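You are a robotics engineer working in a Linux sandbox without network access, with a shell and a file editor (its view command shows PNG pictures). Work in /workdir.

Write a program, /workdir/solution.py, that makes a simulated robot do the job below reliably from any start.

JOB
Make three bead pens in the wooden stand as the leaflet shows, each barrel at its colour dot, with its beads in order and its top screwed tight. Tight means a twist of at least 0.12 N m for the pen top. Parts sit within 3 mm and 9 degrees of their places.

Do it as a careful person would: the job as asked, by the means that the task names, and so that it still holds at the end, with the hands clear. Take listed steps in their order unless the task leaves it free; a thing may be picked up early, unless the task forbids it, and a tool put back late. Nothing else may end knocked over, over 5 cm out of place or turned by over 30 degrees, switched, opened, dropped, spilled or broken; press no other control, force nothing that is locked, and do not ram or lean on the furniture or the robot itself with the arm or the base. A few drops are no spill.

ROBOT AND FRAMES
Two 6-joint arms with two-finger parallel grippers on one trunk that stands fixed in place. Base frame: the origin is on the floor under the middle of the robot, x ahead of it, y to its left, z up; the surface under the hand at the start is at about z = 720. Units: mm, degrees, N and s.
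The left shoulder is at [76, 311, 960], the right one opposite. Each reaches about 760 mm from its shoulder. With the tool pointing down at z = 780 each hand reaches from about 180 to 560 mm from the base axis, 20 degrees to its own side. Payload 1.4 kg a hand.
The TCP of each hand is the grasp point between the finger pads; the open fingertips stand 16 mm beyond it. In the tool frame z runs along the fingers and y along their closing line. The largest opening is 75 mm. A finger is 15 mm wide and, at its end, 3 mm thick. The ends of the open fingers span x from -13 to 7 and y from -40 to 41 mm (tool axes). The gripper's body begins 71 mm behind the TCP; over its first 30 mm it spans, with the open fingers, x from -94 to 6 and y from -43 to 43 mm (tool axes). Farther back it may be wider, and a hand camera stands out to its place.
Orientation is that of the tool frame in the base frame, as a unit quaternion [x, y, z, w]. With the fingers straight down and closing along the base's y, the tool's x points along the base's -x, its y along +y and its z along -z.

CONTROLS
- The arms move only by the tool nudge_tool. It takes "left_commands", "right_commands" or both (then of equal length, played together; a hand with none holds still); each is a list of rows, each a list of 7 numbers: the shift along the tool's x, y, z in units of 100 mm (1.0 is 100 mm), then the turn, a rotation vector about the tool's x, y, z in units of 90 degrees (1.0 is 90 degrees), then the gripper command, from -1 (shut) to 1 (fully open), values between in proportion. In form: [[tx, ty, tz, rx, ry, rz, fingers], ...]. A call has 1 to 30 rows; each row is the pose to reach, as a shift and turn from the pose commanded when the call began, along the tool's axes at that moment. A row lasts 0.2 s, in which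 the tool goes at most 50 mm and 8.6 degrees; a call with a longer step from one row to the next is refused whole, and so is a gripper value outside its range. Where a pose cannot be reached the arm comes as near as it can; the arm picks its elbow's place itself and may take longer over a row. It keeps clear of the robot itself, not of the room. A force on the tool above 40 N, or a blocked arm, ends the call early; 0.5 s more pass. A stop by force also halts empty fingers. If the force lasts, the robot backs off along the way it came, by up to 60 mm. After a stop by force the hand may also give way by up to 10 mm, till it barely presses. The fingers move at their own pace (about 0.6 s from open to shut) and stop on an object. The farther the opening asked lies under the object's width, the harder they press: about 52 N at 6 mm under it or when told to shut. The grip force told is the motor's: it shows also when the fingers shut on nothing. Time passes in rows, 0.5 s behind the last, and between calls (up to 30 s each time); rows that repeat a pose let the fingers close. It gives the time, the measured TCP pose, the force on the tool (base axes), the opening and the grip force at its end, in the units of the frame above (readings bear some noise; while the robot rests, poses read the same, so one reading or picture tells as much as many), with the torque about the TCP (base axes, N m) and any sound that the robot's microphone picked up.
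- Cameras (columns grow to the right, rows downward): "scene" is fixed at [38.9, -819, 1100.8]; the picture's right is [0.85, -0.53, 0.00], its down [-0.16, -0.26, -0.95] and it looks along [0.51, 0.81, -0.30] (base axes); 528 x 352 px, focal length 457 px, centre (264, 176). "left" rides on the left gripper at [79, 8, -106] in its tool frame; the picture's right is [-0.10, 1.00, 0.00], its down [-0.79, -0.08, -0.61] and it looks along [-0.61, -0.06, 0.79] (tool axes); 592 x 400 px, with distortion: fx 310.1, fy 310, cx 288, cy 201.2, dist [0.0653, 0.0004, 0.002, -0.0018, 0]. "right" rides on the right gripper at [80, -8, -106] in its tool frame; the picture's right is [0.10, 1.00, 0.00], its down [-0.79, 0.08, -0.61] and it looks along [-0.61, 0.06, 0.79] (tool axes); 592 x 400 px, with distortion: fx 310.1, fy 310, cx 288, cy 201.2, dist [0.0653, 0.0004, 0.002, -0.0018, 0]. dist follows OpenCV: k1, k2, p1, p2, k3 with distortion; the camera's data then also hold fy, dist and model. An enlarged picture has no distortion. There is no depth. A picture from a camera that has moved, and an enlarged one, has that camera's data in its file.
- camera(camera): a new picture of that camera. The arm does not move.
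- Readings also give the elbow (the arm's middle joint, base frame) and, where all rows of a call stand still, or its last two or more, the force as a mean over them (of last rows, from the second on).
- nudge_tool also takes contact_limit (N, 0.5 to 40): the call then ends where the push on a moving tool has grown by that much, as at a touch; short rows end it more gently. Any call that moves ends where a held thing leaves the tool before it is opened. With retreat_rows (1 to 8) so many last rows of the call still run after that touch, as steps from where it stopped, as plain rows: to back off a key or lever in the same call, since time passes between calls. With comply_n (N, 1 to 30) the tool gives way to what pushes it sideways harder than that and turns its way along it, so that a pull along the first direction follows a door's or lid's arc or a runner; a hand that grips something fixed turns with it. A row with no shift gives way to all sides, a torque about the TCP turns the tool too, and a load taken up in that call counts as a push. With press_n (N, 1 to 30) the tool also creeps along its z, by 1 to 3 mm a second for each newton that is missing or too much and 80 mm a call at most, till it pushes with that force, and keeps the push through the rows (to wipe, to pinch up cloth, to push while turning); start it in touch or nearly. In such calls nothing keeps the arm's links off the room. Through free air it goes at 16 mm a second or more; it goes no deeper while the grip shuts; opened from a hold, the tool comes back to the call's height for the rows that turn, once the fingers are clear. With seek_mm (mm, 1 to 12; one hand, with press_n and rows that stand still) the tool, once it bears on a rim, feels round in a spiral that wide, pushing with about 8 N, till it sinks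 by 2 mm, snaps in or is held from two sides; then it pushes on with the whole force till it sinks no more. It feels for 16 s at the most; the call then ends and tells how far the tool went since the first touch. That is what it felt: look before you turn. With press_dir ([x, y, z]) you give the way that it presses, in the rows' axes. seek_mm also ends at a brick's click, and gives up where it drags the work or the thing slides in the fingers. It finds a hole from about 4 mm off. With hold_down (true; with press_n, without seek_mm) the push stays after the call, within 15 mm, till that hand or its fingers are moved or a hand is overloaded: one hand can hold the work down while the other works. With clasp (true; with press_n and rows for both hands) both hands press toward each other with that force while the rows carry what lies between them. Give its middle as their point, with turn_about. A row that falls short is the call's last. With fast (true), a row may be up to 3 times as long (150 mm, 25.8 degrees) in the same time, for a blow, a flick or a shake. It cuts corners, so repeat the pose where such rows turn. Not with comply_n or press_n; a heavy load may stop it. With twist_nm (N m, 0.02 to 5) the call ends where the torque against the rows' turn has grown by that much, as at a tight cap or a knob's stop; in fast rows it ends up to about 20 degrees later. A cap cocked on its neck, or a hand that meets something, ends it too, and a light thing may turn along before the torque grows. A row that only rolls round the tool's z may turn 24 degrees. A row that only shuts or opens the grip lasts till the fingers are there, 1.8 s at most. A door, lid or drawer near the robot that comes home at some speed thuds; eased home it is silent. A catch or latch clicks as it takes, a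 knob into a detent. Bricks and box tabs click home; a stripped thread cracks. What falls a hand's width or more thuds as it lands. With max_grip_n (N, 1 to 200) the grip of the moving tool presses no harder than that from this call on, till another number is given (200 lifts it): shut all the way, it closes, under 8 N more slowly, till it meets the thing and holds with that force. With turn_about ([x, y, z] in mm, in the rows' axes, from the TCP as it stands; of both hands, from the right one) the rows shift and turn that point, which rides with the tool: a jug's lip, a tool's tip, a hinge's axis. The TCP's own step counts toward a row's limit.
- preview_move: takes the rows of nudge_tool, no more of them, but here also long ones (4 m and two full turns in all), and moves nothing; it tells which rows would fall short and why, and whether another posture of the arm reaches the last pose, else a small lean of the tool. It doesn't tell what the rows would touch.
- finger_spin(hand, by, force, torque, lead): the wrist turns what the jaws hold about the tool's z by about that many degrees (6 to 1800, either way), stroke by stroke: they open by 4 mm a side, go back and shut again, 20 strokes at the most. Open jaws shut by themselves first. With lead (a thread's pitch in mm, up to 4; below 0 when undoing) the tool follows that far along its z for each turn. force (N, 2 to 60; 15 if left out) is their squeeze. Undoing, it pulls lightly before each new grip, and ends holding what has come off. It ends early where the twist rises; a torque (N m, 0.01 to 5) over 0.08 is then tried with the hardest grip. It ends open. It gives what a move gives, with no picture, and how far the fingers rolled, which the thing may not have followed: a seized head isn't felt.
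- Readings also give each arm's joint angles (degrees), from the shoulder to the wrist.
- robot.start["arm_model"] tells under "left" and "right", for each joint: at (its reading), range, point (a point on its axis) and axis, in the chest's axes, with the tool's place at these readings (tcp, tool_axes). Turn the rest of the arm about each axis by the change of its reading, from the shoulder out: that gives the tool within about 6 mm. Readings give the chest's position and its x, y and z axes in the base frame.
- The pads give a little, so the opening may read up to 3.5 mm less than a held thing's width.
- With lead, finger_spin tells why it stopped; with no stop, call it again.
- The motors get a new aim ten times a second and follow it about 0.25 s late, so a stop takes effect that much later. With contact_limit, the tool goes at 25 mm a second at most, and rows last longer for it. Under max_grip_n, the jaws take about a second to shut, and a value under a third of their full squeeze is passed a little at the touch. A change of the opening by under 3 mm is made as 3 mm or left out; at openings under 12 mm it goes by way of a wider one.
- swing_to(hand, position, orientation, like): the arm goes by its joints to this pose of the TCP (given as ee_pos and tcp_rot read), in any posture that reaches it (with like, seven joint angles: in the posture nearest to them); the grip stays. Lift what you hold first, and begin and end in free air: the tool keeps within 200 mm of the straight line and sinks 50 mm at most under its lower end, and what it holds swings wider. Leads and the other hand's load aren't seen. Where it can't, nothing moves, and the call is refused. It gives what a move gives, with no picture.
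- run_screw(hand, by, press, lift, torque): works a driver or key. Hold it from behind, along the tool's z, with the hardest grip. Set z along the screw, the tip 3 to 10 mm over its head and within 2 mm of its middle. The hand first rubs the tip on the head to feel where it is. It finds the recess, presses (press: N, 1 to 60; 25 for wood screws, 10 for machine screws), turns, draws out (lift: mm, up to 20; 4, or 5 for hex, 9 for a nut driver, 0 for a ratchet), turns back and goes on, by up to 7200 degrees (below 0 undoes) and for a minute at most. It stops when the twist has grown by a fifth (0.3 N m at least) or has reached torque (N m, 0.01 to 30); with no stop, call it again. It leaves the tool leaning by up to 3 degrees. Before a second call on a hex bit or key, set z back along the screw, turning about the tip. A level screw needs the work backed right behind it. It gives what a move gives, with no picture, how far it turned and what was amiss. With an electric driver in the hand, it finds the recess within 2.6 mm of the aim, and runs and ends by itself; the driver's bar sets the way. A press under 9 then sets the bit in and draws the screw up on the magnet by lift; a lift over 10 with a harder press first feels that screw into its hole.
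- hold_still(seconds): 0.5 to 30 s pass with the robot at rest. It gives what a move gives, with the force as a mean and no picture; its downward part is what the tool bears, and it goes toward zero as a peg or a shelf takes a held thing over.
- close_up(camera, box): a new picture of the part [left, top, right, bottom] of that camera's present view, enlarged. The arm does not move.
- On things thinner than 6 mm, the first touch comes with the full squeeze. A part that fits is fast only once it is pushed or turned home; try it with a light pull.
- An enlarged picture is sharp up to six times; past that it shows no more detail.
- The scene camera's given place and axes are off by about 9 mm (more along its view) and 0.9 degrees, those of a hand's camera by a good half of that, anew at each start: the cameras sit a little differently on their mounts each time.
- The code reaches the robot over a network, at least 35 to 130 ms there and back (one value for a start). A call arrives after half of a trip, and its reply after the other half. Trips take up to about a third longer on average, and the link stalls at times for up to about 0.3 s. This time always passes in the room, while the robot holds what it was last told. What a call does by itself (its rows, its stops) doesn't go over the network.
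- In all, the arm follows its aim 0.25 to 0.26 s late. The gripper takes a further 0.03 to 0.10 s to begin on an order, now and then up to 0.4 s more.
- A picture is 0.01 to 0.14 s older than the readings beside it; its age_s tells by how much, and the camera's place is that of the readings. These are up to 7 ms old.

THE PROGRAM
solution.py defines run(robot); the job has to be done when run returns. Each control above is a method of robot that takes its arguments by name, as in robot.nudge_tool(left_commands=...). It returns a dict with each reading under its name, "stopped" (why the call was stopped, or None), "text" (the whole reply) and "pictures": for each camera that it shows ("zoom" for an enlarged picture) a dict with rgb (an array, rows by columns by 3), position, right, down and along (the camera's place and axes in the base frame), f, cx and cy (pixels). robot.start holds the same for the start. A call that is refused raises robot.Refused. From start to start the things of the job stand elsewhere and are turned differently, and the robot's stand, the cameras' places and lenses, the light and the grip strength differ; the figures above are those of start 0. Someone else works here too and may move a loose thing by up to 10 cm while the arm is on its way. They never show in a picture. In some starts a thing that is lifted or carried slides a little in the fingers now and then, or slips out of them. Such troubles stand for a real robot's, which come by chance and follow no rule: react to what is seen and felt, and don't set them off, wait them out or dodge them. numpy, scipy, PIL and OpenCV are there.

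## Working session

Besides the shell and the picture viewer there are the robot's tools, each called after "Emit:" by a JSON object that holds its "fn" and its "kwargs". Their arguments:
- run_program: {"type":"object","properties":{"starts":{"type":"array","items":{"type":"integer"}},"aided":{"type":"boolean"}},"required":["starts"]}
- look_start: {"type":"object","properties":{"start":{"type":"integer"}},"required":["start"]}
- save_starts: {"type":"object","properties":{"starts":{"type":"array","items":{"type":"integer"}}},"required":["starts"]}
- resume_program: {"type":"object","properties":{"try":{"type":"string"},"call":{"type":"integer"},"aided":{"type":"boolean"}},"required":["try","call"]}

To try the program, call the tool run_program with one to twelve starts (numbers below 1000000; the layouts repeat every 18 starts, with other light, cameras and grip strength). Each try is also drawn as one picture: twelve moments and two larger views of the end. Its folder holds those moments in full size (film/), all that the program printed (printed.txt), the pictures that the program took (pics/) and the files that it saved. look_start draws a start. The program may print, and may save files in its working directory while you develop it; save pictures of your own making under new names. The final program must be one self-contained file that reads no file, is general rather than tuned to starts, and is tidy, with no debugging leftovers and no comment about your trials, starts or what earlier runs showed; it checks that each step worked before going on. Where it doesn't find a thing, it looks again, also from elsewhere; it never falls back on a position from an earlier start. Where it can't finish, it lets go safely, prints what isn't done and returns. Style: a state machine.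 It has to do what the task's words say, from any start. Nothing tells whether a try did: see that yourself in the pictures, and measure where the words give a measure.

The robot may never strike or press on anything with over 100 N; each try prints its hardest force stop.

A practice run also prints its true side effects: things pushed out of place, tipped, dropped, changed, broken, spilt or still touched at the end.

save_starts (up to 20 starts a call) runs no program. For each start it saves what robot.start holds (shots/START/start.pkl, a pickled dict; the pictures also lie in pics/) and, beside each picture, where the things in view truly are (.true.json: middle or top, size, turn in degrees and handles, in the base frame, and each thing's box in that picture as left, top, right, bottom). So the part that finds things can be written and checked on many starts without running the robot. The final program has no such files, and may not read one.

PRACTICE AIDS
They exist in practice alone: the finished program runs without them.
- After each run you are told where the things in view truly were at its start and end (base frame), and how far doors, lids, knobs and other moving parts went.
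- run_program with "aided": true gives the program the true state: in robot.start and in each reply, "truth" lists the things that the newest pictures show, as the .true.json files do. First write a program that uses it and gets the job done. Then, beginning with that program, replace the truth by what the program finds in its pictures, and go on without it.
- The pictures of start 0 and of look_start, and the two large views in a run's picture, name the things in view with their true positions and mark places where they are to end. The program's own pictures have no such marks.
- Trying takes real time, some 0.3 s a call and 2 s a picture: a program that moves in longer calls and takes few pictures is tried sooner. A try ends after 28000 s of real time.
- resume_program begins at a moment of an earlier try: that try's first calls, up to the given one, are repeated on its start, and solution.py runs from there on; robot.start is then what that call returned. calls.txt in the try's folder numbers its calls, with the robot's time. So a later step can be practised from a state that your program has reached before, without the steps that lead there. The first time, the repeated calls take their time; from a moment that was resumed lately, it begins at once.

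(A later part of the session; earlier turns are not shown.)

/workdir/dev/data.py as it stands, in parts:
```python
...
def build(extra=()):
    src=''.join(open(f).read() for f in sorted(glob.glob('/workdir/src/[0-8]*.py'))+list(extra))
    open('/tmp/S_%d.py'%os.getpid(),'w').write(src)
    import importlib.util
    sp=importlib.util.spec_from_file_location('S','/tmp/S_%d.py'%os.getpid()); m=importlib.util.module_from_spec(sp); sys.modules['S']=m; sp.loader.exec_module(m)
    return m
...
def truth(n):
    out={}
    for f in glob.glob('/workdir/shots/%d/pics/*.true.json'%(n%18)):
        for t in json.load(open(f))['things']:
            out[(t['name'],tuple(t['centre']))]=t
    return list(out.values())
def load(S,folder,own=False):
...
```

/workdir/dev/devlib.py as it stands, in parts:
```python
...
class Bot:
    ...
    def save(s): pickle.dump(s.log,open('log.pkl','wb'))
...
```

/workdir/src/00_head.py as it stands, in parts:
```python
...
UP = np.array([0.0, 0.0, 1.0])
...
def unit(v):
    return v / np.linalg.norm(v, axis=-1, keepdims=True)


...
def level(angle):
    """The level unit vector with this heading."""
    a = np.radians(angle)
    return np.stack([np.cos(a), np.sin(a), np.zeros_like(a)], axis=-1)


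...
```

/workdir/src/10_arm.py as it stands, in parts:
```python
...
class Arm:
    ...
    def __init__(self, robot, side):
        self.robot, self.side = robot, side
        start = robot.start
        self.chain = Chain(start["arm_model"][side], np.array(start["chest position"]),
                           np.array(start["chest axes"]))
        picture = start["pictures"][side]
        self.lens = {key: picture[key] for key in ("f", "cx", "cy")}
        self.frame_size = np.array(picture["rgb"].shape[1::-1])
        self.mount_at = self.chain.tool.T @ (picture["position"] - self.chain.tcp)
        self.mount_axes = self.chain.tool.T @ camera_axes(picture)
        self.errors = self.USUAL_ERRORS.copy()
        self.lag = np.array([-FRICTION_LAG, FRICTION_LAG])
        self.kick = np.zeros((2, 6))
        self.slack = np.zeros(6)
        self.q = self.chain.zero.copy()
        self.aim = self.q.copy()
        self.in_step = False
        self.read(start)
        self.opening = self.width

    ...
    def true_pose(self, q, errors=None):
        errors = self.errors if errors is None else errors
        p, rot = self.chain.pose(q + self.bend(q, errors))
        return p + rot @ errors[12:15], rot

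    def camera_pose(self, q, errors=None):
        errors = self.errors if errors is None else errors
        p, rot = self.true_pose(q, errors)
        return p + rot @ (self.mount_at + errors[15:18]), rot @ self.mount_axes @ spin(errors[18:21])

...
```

View /tmp/m.png

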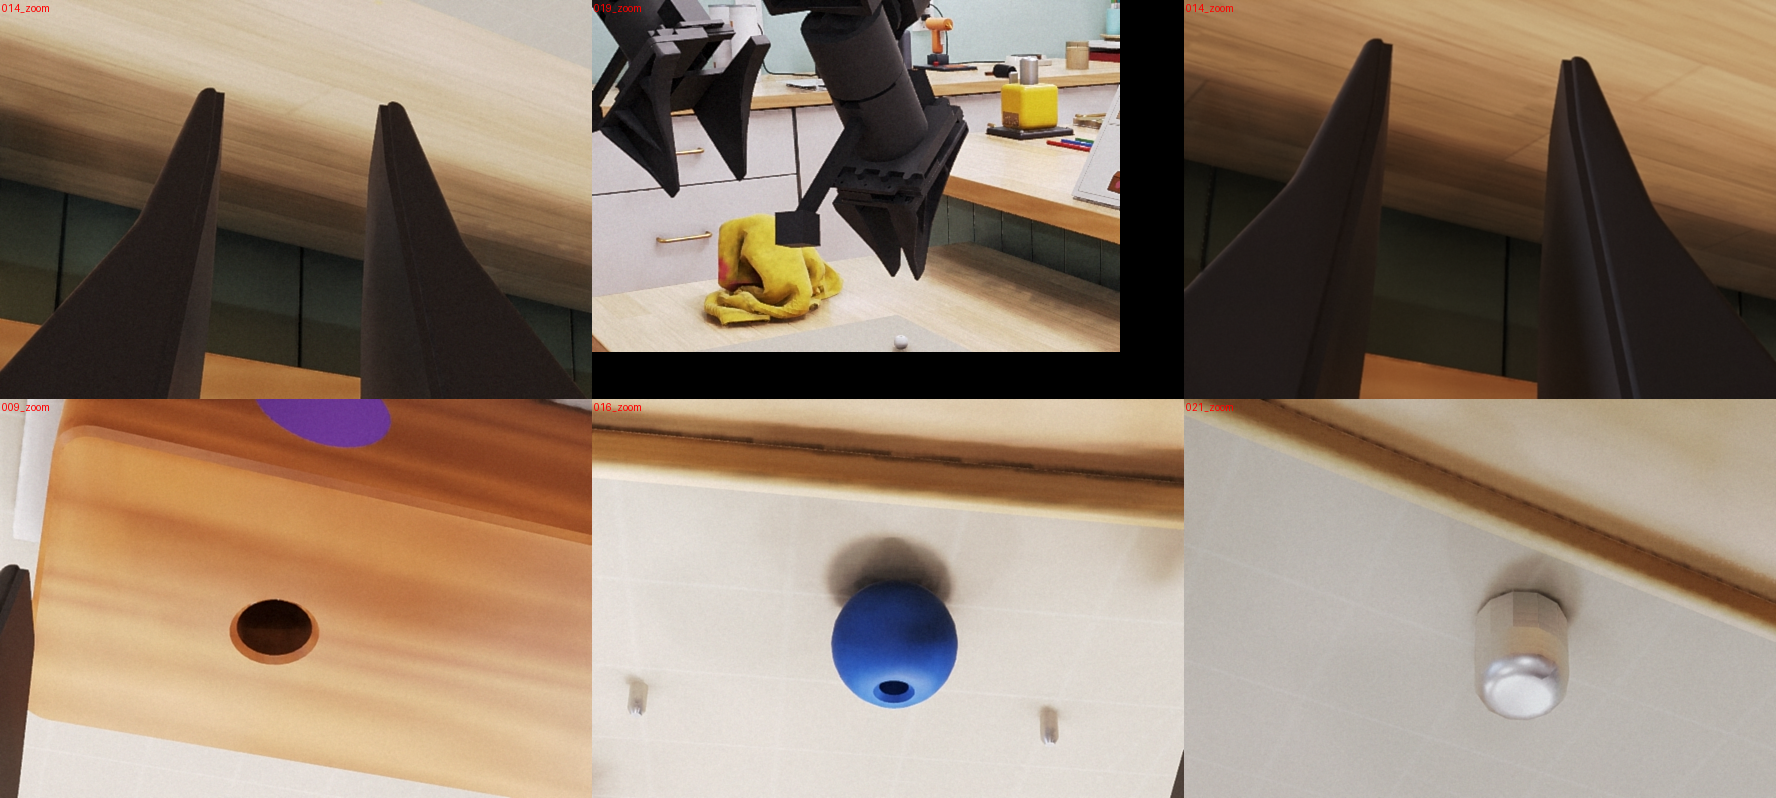

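```bash
cd /workdir && cat > src/20_view.py <<'EOF'

# ---------------------------------------------------------------- pictures

class View:
    """A picture of a hand camera, placed in the room by that arm's present calibration."""

    def __init__(self, arm, q, picture):
        self.arm, self.q = arm, q
        self.rgb = np.asarray(picture["rgb"])
        self.f = picture["f"]
        self.centre = np.array([picture["cx"], picture["cy"]]) - 0.5
        self.size = np.array(self.rgb.shape[1::-1])
        self.place()

    def place(self):
        self.at, self.axes = self.arm.camera_pose(self.q)

    def project(self, points):
        local = (points - self.at) @ self.axes
        return self.centre + self.f * local[..., :2] / np.maximum(local[..., 2:], 1.0)

    def ray(self, pixels):
        flat = (np.asarray(pixels, float) - self.centre) / self.f
        return unit(np.concatenate([flat, np.ones_like(flat[..., :1])], -1) @ self.axes.T)

    def on_level(self, pixels, z):
        ray = self.ray(pixels)
        return self.at + ray * ((z - self.at[2]) / np.minimum(ray[..., 2:], -1e-3))

    def scale(self, point):
        """Pixels per mm at a point."""
        return self.f / np.maximum((point - self.at) @ self.axes[:, 2], 1.0)

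    def shows(self, points, margin=0.0):
        """Whether points lie in the picture, with a margin in mm."""
        pixels, border = self.project(points), margin * self.scale(points)[..., None]
        return np.all((pixels >= border) & (pixels <= self.size - 1 - border), axis=-1)

    def warp(self, corner, across, down, shape):
        """The picture on a flat grid of the room, in units of the mat's colour."""
        lens = np.array([[self.f, 0, self.centre[0]], [0, self.f, self.centre[1]], [0, 0, 1]])
        grid = lens @ self.axes.T @ np.c_[across, down, corner - self.at]
        middle = corner + across * shape[0] / 2 + down * shape[1] / 2
        shrink = self.scale(middle) * np.linalg.norm(across)
        rgb = self.rgb.astype(np.float32)
        if shrink > 1.3:
            rgb = cv2.GaussianBlur(rgb, (0, 0), 0.4 * shrink)
        flat = cv2.warpPerspective(rgb, grid, tuple(int(n) for n in shape),
                                   flags=cv2.INTER_LINEAR | cv2.WARP_INVERSE_MAP, borderMode=cv2.BORDER_REPLICATE)
        return flat / np.float32(self.arm.white)


class Plan:
    """A view laid onto a level plane of the room."""

    def __init__(self, view, z, detail):
        self.view, self.detail = view, detail
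        corners = view.on_level(np.array([[0, 0], [1, 0], [0, 1], [1, 1]]) * (view.size - 1), z)[:, :2]
        low, high = np.clip(corners.min(0), *BENCH), np.clip(corners.max(0), *BENCH)
        self.corner = np.r_[low, z]
        shape = np.maximum((high - low) * detail, 8)
        self.image = view.warp(self.corner, np.array([1, 0, 0]) / detail, np.array([0, 1, 0]) / detail, shape)

    def points(self, columns, rows):
        return self.corner + np.stack([columns, rows, np.zeros_like(rows)], -1) / self.detail

    def peaks(self, score, least, apart, margin):
        """The places of the score's peaks, the highest first."""
        size = 2 * int(apart * self.detail) + 1
        rows, columns = np.nonzero((score > least) & (score >= cv2.dilate(score, np.ones((size, size)))))
        order = np.argsort(-score[rows, columns])
        points = self.points(columns[order], rows[order])
        return points[self.view.shows(points, margin)]


class Patch:
    """The part of a view round a point, seen square on, upright and at a fixed scale.

    Places in it are given in mm to the right of and above that point.
    """

    def __init__(self, view, point, half=(20.0, 20.0), detail=4.0):
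        self.view, self.point, self.detail = view, point, detail
        self.distance = np.linalg.norm(point - view.at)
        self.along = (point - view.at) / self.distance
        self.right = unit(np.cross(self.along, UP))
        self.up = np.cross(self.right, self.along)
        self.middle = np.rint(np.array(half) * detail)
        self.image = view.warp(self.room(self.middle * [-1, 1] / detail), self.right / detail,
                               -self.up / detail, 2 * self.middle + 1)

    def room(self, places):
        return self.point + places[..., :1] * self.right + places[..., 1:] * self.up

    def flat(self, points):
        out = points - self.view.at
        return np.stack([out @ self.right, out @ self.up], -1) * (self.distance / (out @ self.along))[..., None]

    def pixel(self, places):
        return self.view.project(self.room(places))

    def sample(self, places, image=None):
        image = self.image if image is None else image
        grid = np.float32(self.middle + places * [1, -1] * self.detail).reshape(1, -1, 2)
        values = cv2.remap(image, grid, None, cv2.INTER_LINEAR, borderMode=cv2.BORDER_REPLICATE)
        return values.reshape(places.shape[:-1] + image.shape[2:])

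    def blurred(self, mm):
        return cv2.GaussianBlur(self.image, (0, 0), mm * self.detail)

    def shifted(self, image, places, reach):
        """For each place the square of the image round it."""
        span = int(reach * self.detail)
        padded = np.pad(image, [(span, span)] * 2 + [(0, 0)] * (image.ndim - 2), mode="edge")
        at = np.clip(np.rint(self.middle + places * [1, -1] * self.detail), 0, 2 * self.middle).astype(int)
        return np.array([padded[row:row + 2 * span + 1, column:column + 2 * span + 1] for column, row in at])

    def summit(self, score):
        """The shift at which a square of scores is highest, and that score."""
        row, column = np.unravel_index(score.argmax(), score.shape)
        near = np.pad(score, 1, mode="reflect")[row:row + 3, column:column + 3]
        fine = [(a - c) / min(2 * (a - 2 * b + c), -1e-9) for a, b, c in (near[1], near[:, 1])]
        return (np.array([column, row]) + fine - len(score) // 2) * [1, -1] / self.detail, score[row, column]

    def slopes(self, blur):
        """The structure tensor of the colours (right-right, right-up, up-up)."""
        down, across = np.gradient(self.blurred(blur) * self.detail, axis=(0, 1))
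        return np.stack([(across * across).mean(-1), -(across * down).mean(-1), (down * down).mean(-1)], -1)

    def match(self, places, normals, reach, blur=0.25, faint=0.04):
        """The shift at which an outline lies best on the edges, and the share of it that does."""
        xx, xy, yy = np.moveaxis(self.shifted(self.slopes(blur), places, reach), -1, 0)
        nx, ny = normals.T[:, :, None, None]
        square = nx * nx * xx + 2 * nx * ny * xy + ny * ny * yy
        strength = np.sqrt(xx + yy)
        straight = np.clip(3 * square / (xx + yy + 1e-9) - 2, 0, 1)
        return self.summit((straight * strength / (strength + faint)).mean(0))


def rim(places, count=56):
    """Evenly spaced points on the convex outline of places, and their outward normals."""
    hull = cv2.convexHull(np.float32(places))[:, 0].astype(float)
    hull = np.vstack([hull, hull[:1]])
    run = np.r_[0, np.cumsum(np.linalg.norm(np.diff(hull, axis=0), axis=1))]

    def walk(lead):
        stops = (np.arange(count) + lead) % count * run[-1] / count
        return np.c_[np.interp(stops, run, hull[:, 0]), np.interp(stops, run, hull[:, 1])]

    return walk(0), unit(walk(0.4) - walk(-0.4)) @ np.array([[0, -1], [1, 0]])


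def circle(radius, z=0.0, count=24, start=0.0):
    return radius * level(start + np.arange(count) * 360 / count) + z * UP
EOF
cat > src/05_things.py <<'EOF'

# ---------------------------------------------------------------- the things of the job

TABLE_Z = 720.0
MAT_Z = 726.0
BENCH = np.array([[140.0, -640.0], [760.0, 640.0]])


@dataclass(frozen=True)
class Shape:
    """A part that stands upright: its profile lists (radius, height above its middle)."""
    width: float
    height: float
    profile: tuple
    sides: int = 24

    def hull(self, facing=0.0):
        return np.vstack([circle(r, z, self.sides, facing + 180 / self.sides) for r, z in self.profile])


def mirrored(*profile):
    return tuple((r, side * z) for r, z in profile for side in (1, -1))


ROUND = Shape(16.0, 14.0, mirrored((8, 0), (7.7, 2.1), (6.9, 4.0), (5.6, 5.7), (3.9, 7)))
FACETED = Shape(16.0, 14.0, mirrored((9.2, 2.0), (5.5, 7)), 6)
FLAT = Shape(18.0, 8.0, mirrored((9, 0), (8.6, 1.5), (7.4, 2.9), (4.5, 4)))
TOP = Shape(12.0, 14.0, ((6.1, -7), (6.1, 4.3), (5.5, 5.8), (4.2, 7)), 12)
HOLE_RADIUS = 1.9
EOF
sed -i 's/        self.errors = self.USUAL_ERRORS.copy()/        self.white = np.array([205.0, 197.0, 185.0])\n        self.errors = self.USUAL_ERRORS.copy()/' src/10_arm.py
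cat > src/30_find.py <<'EOF'

# ---------------------------------------------------------------- finding beads and tops

def dark_spots(view, z, radius, least):
    """Places on a level where a dark disc of this radius has a brighter ring all round it."""
    plan = Plan(view, z, 4 / radius)
    light = np.log(cv2.GaussianBlur(plan.image.max(-1), (0, 0), 1.5) + 0.06)
    ring = np.zeros((15, 15), np.uint8)
    cv2.circle(ring, (7, 7), 7, 1)
    return plan.peaks(cv2.erode(light, ring) - light, least, 2 * radius, radius)


def lumps(view):
    """Places on the mat where something small and compact shows."""
    plan = Plan(view, MAT_Z + 7, 1.5)
    down, across = np.gradient(cv2.GaussianBlur(plan.image, (0, 0), 0.8), axis=(0, 1))
    xx, xy, yy = (cv2.GaussianBlur((a * b).mean(-1), (0, 0), 7) for a, b in
                  ((across, across), (across, down), (down, down)))
    return plan.peaks(np.sqrt(np.abs((xx + yy) / 2 - np.hypot((xx - yy) / 2, xy))), 0.006, 8, 6)


def hole_in(patch, mouth, radius, reach):
    """The shift of a dark upright hole from where mouth shows, and how much darker than its rim it is."""
    light = np.log(patch.blurred(radius / 8).max(-1) + 0.06)
    inside = patch.shifted(light, patch.flat(mouth + circle(0.6 * radius, count=12)), reach)
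    edge = patch.shifted(light, patch.flat(mouth + circle(0.85 * radius, count=16)), reach)
    round_it = patch.shifted(light, patch.flat(mouth + circle(1.45 * radius, count=16)), reach)
    shift, _ = patch.summit(round_it.mean(0) - (edge.mean(0) + inside.mean(0)) / 2)
    inside, round_it = (patch.sample(patch.flat(mouth + circle(k * radius, count=16)) + shift, light)
                        for k in (0.4, 1.7))
    return shift, np.quantile(round_it, 0.1) - inside.mean()


def examine(view, point, shape, reach):
    patch = Patch(view, point)
    places, normals = rim(patch.flat(point + shape.hull()))
    shift, edge = patch.match(places, normals, reach)
    mouth = point + UP * (shape.height / 2 - 0.6)
    centre = view.on_level(patch.pixel(shift), point[2])
    patch = Patch(view, centre)
    mouth = centre + UP * (shape.height / 2 - 0.6)
    hshift, hole = hole_in(patch, mouth, HOLE_RADIUS, 1.5)
    body = patch.sample(np.vstack([places * k for k in (0.3, 0.5, 0.65, 0.8)]))
    around = patch.sample(places + normals * 4)
    return dict(centre=centre, edge=edge, hole=hole, hshift=hshift, colour=np.median(body, 0), body=body, around=around,
                pixel=patch.pixel(patch.flat(mouth) + hshift), patch=patch, places=places)
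EOF
cat > dev/d1.py <<'EOF'
import sys,time; sys.path.insert(0,'/workdir/dev'); sys.path.insert(0,'/workdir')
from data import *
import cv2
S=build()
def white(views):
    px=np.vstack([v.rgb[:170:4,::4].reshape(-1,3) for v in views]).astype(float)
    ok=(px.min(1)/np.maximum(px.max(1),1)>0.72)&(px.max(1)>70)
    return np.median(px[ok],0)
out=[]
for n in (0,2,3,5,9,13,15,16,17):
    L,arms,views=load(S,'/workdir/runs/011_start%d'%n)
    for h in arms: arms[h].white=white([v for v in views if v.arm.side==h and v.tag=='wide'])
    t=time.process_time(); cnt=[0,0]
    for v in views:
        if v.tag!='tile': continue
        sp=S.dark_spots(v,738,1.9,0.25); lu=S.lumps(v); cnt[0]+=len(sp); cnt[1]+=len(lu)
        for p in sp[:25]:
            r=[S.examine(v,v.on_level(v.project(p),726+s.height-0.6)-S.UP*(s.height/2-0.6),s,1.5) for s in (S.ROUND,S.FLAT)]
            k=int(r[1]['edge']>r[0]['edge']); e=r[k]
            out.append(dict(n=n,kind='rf'[k],edges=[x['edge'] for x in r],img=e['patch'].image,**{a:e[a] for a in ('centre','edge','hole','colour','body','around','places')}))
        for p in lu[:25]:
            e=S.examine(v,p,S.TOP,7)
            out.append(dict(n=n,kind='t',img=e['patch'].image,**{a:e[a] for a in ('centre','edge','hole','colour','body','around','places')}))
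    print(n,[a.white for a in arms.values()],cnt,time.process_time()-t)
pickle.dump(out,open('/tmp/cands.pkl','wb'))
EOF
python3 dev/d1.py
```

```text
0 [array([202., 189., 171.]), array([200., 189., 176.])] [82, 439] 4.422253122
2 [array([197., 182., 156.]), array([194., 181., 155.])] [65, 339] 3.6285208880000006
3 [array([168., 153., 135.]), array([206., 191., 168.])] [54, 288] 3.439217255999999
5 [array([245., 229., 195.]), array([216., 198., 174.])] [81, 299] 3.8980738770000016
9 [array([217., 204., 183.]), array([222., 209., 187.])] [92, 438] 5.573419221999998
13 [array([193., 182., 155.]), array([204., 186., 160.])] [52, 287] 3.7782617619999996
15 [array([184., 169., 147.]), array([218., 197., 177.])] [89, 485] 5.327380277000003
16 [array([186., 174., 155.]), array([205., 186., 165.])] [79, 476] 5.341233876999993
17 [array([200., 183., 160.]), array([201., 191., 164.])] [73, 374] 4.205121403
```

```bash
cd /workdir && cat > dev/sheet.py <<'EOF'
import numpy as np, cv2
from PIL import Image
def sheet(items,out='/tmp/m.png',cols=20,size=84,crop=24):
    rows=(len(items)+cols-1)//cols
    W=np.zeros((rows*size,cols*size,3),np.uint8)
    for k,(img,txt) in enumerate(items):
        if img.dtype!=np.uint8: img=np.clip(img*190,0,255).astype(np.uint8)
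        if crop: img=img[crop:-crop,crop:-crop]
        im=cv2.resize(img,(size,size),interpolation=cv2.INTER_AREA).copy()
        for i,t in enumerate(txt.split('\n')): cv2.putText(im,t,(1,9+10*i),cv2.FONT_HERSHEY_PLAIN,0.75,(0,0,200),1)
        W[k//cols*size:(k//cols+1)*size,k%cols*size:(k%cols+1)*size]=im
    Image.fromarray(W).save(out)
EOF
python3 - <<'EOF'
import sys,pickle; sys.path.insert(0,'/workdir/dev')
from sheet import *
C=pickle.load(open('/tmp/cands.pkl','rb'))
B=[c for c in C if c['kind']!='t' and c['hole']>0.15 and c['edge']>0.2]
B.sort(key=lambda c:-c['edge']); print(len(B))
B=B[-300:] if len(B)>300 else B
sheet([(c['img'],'%s%.2f %.2f'%(c['kind'],c['edge'],c['hole'])) for c in B],cols=22,size=80)
EOF
```

```text
359
```

View /tmp/m.png

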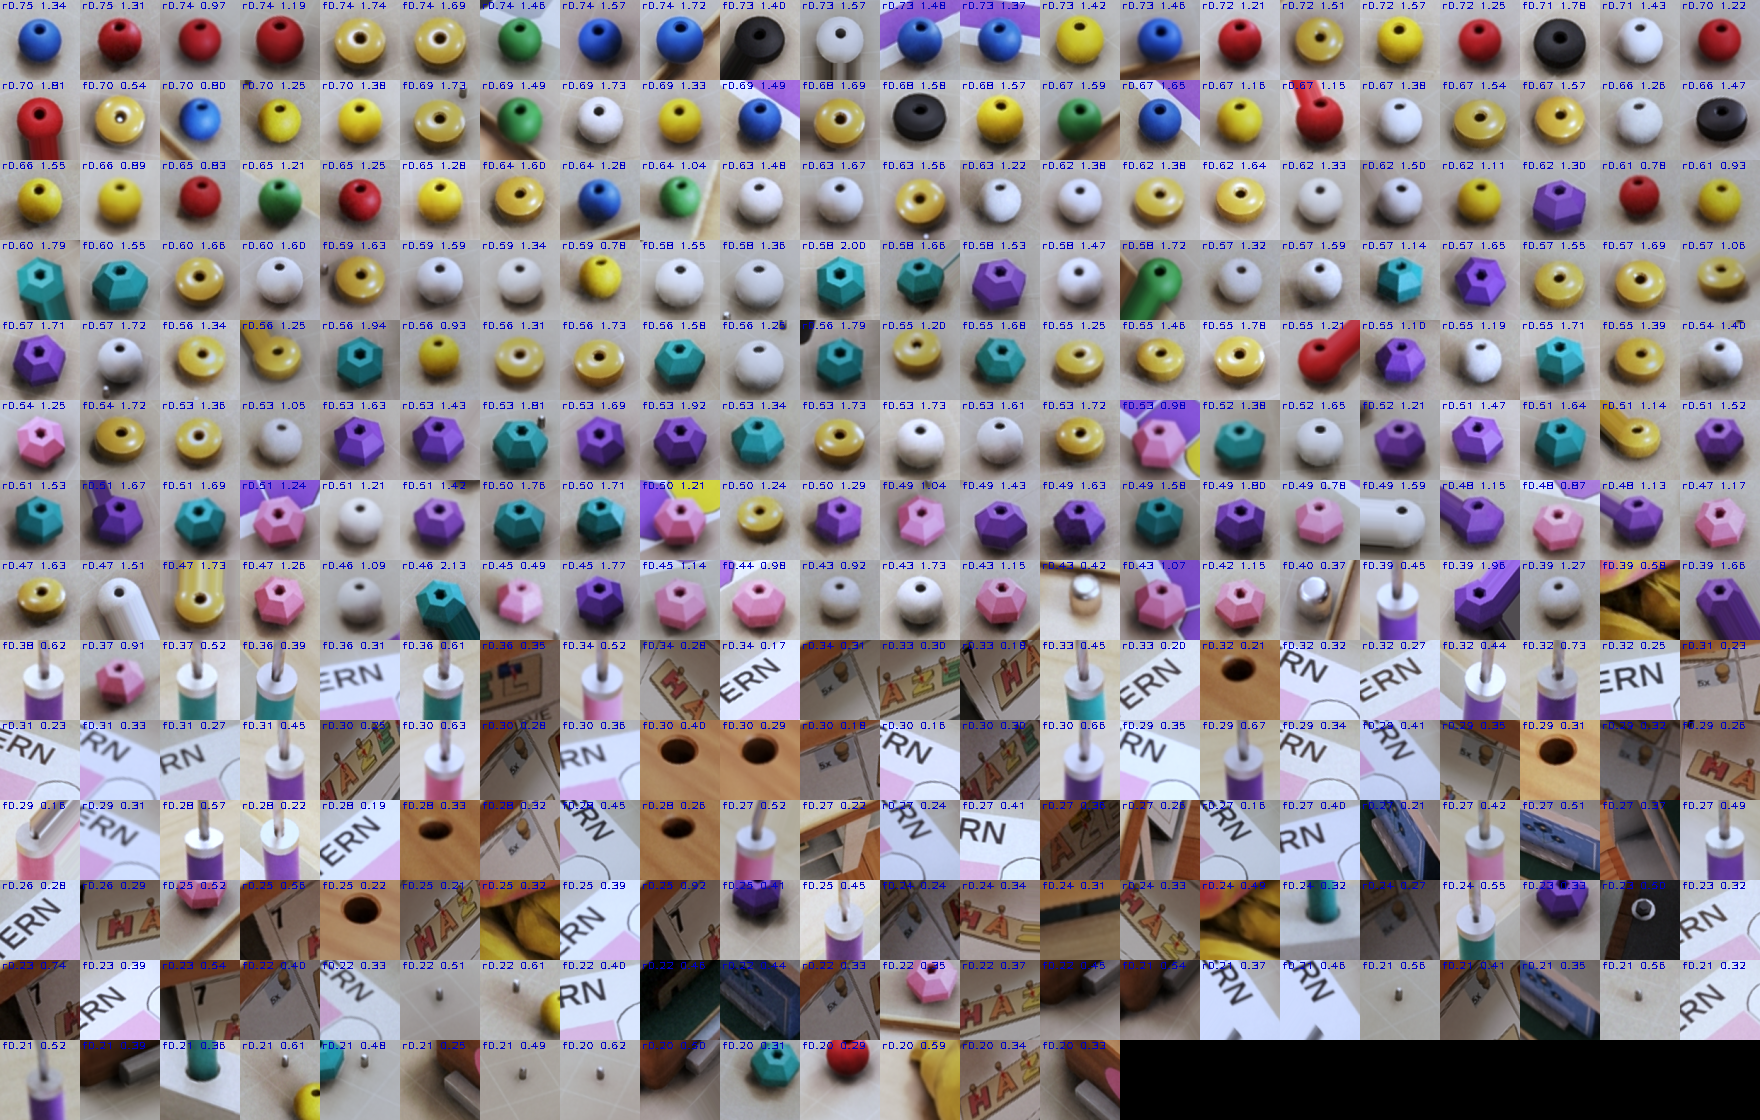

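```bash
cd /workdir && python3 - <<'EOF'
import sys,pickle; sys.path.insert(0,'/workdir/dev')
from sheet import *
C=pickle.load(open('/tmp/cands.pkl','rb'))
def sat(c): return 1-c.min(-1)/c.max(-1)
B=[c for c in C if c['kind']=='t' and sat(c['colour'])<0.35 and c['hole']<0.7 and c['colour'].max()>0.4]
B.sort(key=lambda c:-c['edge']); print(len(B))
def f(c):
    b=c['body'].mean(-1); a=c['around'].mean(-1)
    return '%.2f %.2f\n\n\n\n\n\n%.2f %.2f'%(c['edge'],c['hole'],b.std()/b.mean(),np.median(a))
sheet([(c['img'],f(c)) for c in B[:154]],cols=22,size=80)
import colorsys
B=[c for c in C if c['kind']!='t' and c['hole']>0.75 and c['edge']>0.4]
H=np.array([cv2.cvtColor(np.float32([[c['colour']]]),cv2.COLOR_RGB2HSV)[0,0] for c in B])
np.set_printoptions(precision=2,suppress=True,linewidth=160)
g={'black':H[:,2]<0.42}
g['black']&=H[:,1]<0.45
g['white']=(H[:,1]<0.25)&~g['black']; col=~g['black']&~g['white']
for k,(a,b) in dict(yel=(20,80),green=(80,155),teal=(155,200),blue=(200,240),purple=(240,300),pink=(300,343),red=(343,380)).items(): g[k]=col&((H[:,0]-a)%360<b-a)
kinds=np.array([c['kind'] for c in B]); g['gold']=g['yel']&(kinds=='f'); g['yel']&=kinds=='r'
for k,m in g.items():
    c=np.array([x['colour'] for x,mm in zip(B,m) if mm]); print(k,m.sum(),H[m].min(0),H[m].max(0),'rgb',np.median(c,0),'d edge',np.percentile([x['edges'][0]-x['edges'][1] for x,mm in zip(B,m) if mm],[0,50,100]))
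EOF
```

```text
1354
black 20 [234.86   0.07   0.19] [287.73   0.18   0.31] rgb [0.21 0.21 0.24] d edge [-0.24 -0.12  0.14]
white 38 [218.92   0.05   0.87] [247.32   0.18   1.33] rgb [0.98 1.02 1.12] d edge [-0.06  0.13  0.31]
yel 30 [44.73  0.45  0.76] [59.27  0.84  1.08] rgb [0.98 0.89 0.22] d edge [0.01 0.13 0.22]
green 14 [121.88   0.53   0.48] [135.57   0.6    0.79] rgb [0.29 0.66 0.35] d edge [0.1  0.21 0.33]
teal 20 [181.79   0.69   0.46] [192.18   0.78   0.89] rgb [0.16 0.6  0.65] d edge [-0.12  0.03  0.18]
blue 18 [219.04   0.76   0.75] [226.5    0.81   1.14] rgb [0.2  0.39 0.89] d edge [0.1  0.22 0.3 ]
purple 24 [260.05   0.26   0.59] [299.3    0.7    1.08] rgb [0.53 0.31 0.84] d edge [-0.17  0.    0.11]
pink 11 [301.67   0.25   0.92] [324.47   0.45   1.09] rgb [0.99 0.66 0.91] d edge [-0.05 -0.    0.08]
red 26 [0.27 0.77 0.57] [358.89   0.83   0.95] rgb [0.8  0.15 0.17] d edge [0.07 0.23 0.33]
gold 25 [45.39  0.4   0.91] [54.67  0.67  1.12] rgb [0.99 0.93 0.49] d edge [-0.31 -0.05 -0.  ]
```

View /tmp/m.png

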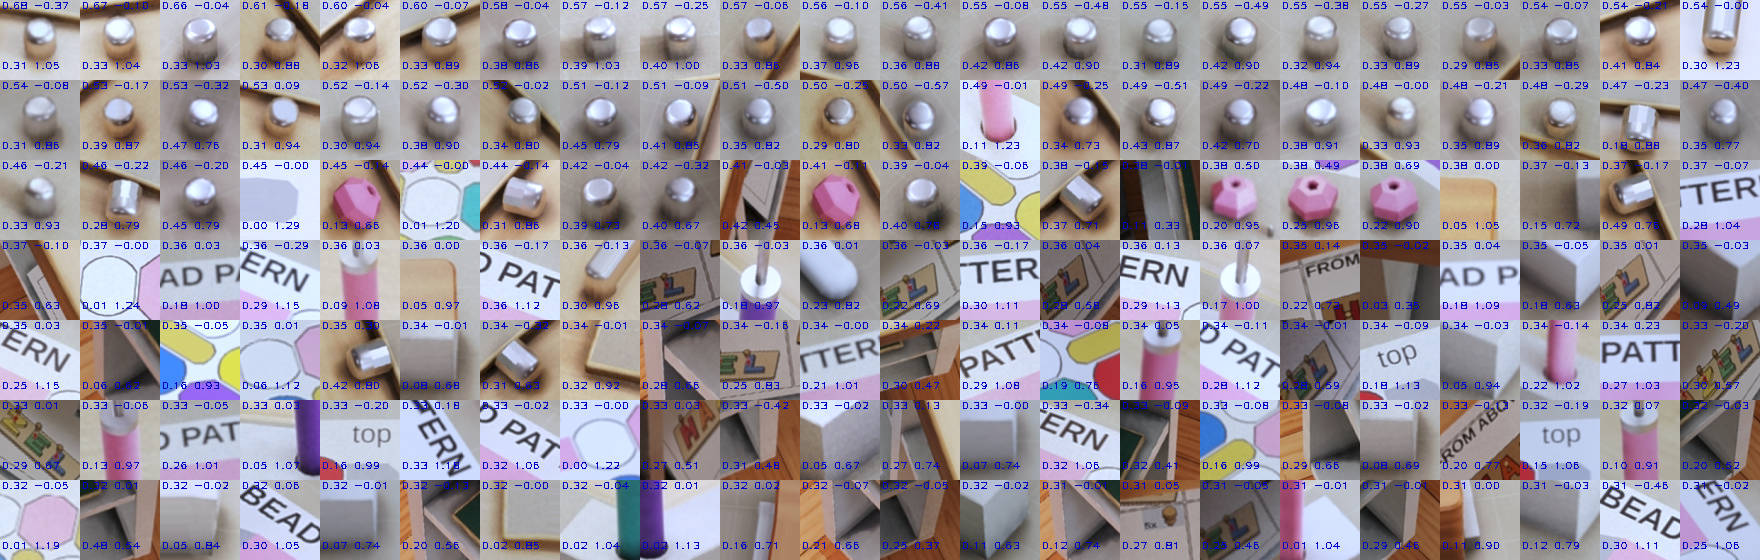

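```bash
cd /workdir && python3 - <<'EOF'
import sys,pickle; sys.path.insert(0,'/workdir/dev')
from data import *
from collections import Counter
for n in range(18):
    T=truth(n)
    print(n,dict(Counter(t['name'].split()[0]+t['name'].split()[-1][0] for t in T)),[(t['name'],t['centre'],t['tilt'],t['yaw'],t['size']) for t in T if t['tilt'] or (t['name']=='pen top' and t['centre'][2]!=733)])
C=pickle.load(open('/tmp/cands.pkl','rb'))
def sat(c): return 1-c.min(-1)/c.max(-1)
B=[c for c in C if c['kind']=='t' and sat(c['colour'])<0.35 and c['hole']<0.7 and c['colour'].max()>0.4]
B.sort(key=lambda c:-c['edge'])
for i in (42,45,48,50,54,57,63,92,94): print(i,B[i]['n'],B[i]['centre'].round())
EOF
```

```text
0 {'penb': 3, 'roundb': 6, 'facetedb': 3, 'flatb': 3, 'pent': 1} []
1 {'penb': 3, 'roundb': 6, 'facetedb': 3, 'flatb': 2, 'pent': 2} []
2 {'penb': 3, 'roundb': 5, 'facetedb': 3, 'flatb': 3, 'pent': 2} [('faceted bead', [239.0, -282.0, 728.0], 129, -1.0, [16.0, 18.0, 14.0]), ('pen top', [248.0, 78.0, 726.0], 90, -85.0, [12.0, 12.0, 14.0])]
3 {'penb': 3, 'roundb': 4, 'facetedb': 3, 'flatb': 3, 'pent': 3} []
4 {'penb': 3, 'roundb': 6, 'facetedb': 3, 'flatb': 3, 'pent': 1} [('faceted bead', [301.0, -159.0, 733.0], 3, 72.0, [16.0, 18.0, 14.0])]
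5 {'penb': 3, 'roundb': 6, 'facetedb': 3, 'flatb': 3, 'pent': 1} [('pen top', [247.0, 125.0, 727.0], 0, -19.0, [12.0, 12.0, 14.0])]
6 {'penb': 3, 'roundb': 6, 'facetedb': 3, 'flatb': 3, 'pent': 1} [('round bead', [238.0, -286.0, 727.0], 76, -64.0, [16.0, 16.0, 14.0])]
7 {'penb': 3, 'roundb': 5, 'flatb': 3, 'facetedb': 2, 'pent': 3} []
8 {'penb': 3, 'roundb': 6, 'facetedb': 3, 'flatb': 3, 'pent': 1} []
9 {'penb': 3, 'roundb': 6, 'facetedb': 3, 'flatb': 3, 'pent': 1} [('pen top', [346.0, 147.0, 726.0], 86, -80.0, [12.0, 12.0, 14.0])]
10 {'penb': 3, 'roundb': 6, 'facetedb': 3, 'flatb': 3, 'pent': 1} []
11 {'penb': 3, 'roundb': 5, 'flatb': 3, 'facetedb': 2, 'pent': 3} []
12 {'penb': 3, 'roundb': 6, 'facetedb': 3, 'flatb': 3, 'pent': 1} [('pen top', [342.0, 124.0, 727.0], 0, -63.0, [12.0, 12.0, 14.0])]
13 {'penb': 3, 'roundb': 5, 'facetedb': 3, 'flatb': 3, 'pent': 2} [('pen top', [198.0, 186.0, 727.0], 0, -88.0, [12.0, 12.0, 14.0])]
14 {'penb': 3, 'roundb': 6, 'facetedb': 3, 'flatb': 3, 'pent': 1} []
15 {'penb': 3, 'roundb': 6, 'facetedb': 3, 'flatb': 3, 'pent': 1} []
16 {'penb': 3, 'roundb': 6, 'facetedb': 3, 'flatb': 3, 'pent': 1} [('pen top', [345.0, -73.0, 726.0], 90, 106.0, [12.0, 12.0, 14.0])]
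17 {'penb': 3, 'roundb': 6, 'facetedb': 3, 'flatb': 3, 'pent': 1} [('pen top', [294.0, 81.0, 727.0], 0, 100.0, [12.0, 12.0, 14.0])]
42 9 [353. 143. 733.]
45 16 [358. -54. 733.]
48 2 [ 236. -267.  733.]
50 16 [335. -70. 733.]
54 2 [ 235. -268.  733.]
57 2 [245.  54. 733.]
63 15 [ 611. -148.  733.]
92 2 [231.  77. 733.]
94 2 [245.  51. 733.]
```

```bash
cd /workdir
python3 - <<'EOF'
import sys,pickle; sys.path.insert(0,'/workdir/dev')
from data import *
from sheet import *
S=build()
items=[]
for n in (0,2,3,5,9,13,15,16,17):
    L,arms,views=load(S,'/workdir/runs/011_start%d'%n)
    for v in views:
        if v.tag=='tips':
            p,R=v.arm.true_pose(v.q)
            img=v.warp(p+R@[6,-55,36],R[:,1]/3,-R[:,2]/3,(330,150))
            items.append(np.clip(img*190,0,255).astype(np.uint8))
print(arms['left'].chain.limits.T)
Image.fromarray(np.vstack([np.hstack(items[i:i+6]) for i in (0,6,12)])).save('/tmp/m.png')
EOF
```

```text
[[-148.  -88.    2.  -88.    2. -118.]
 [ 173.  118.  175.   88.  178.  118.]]
```

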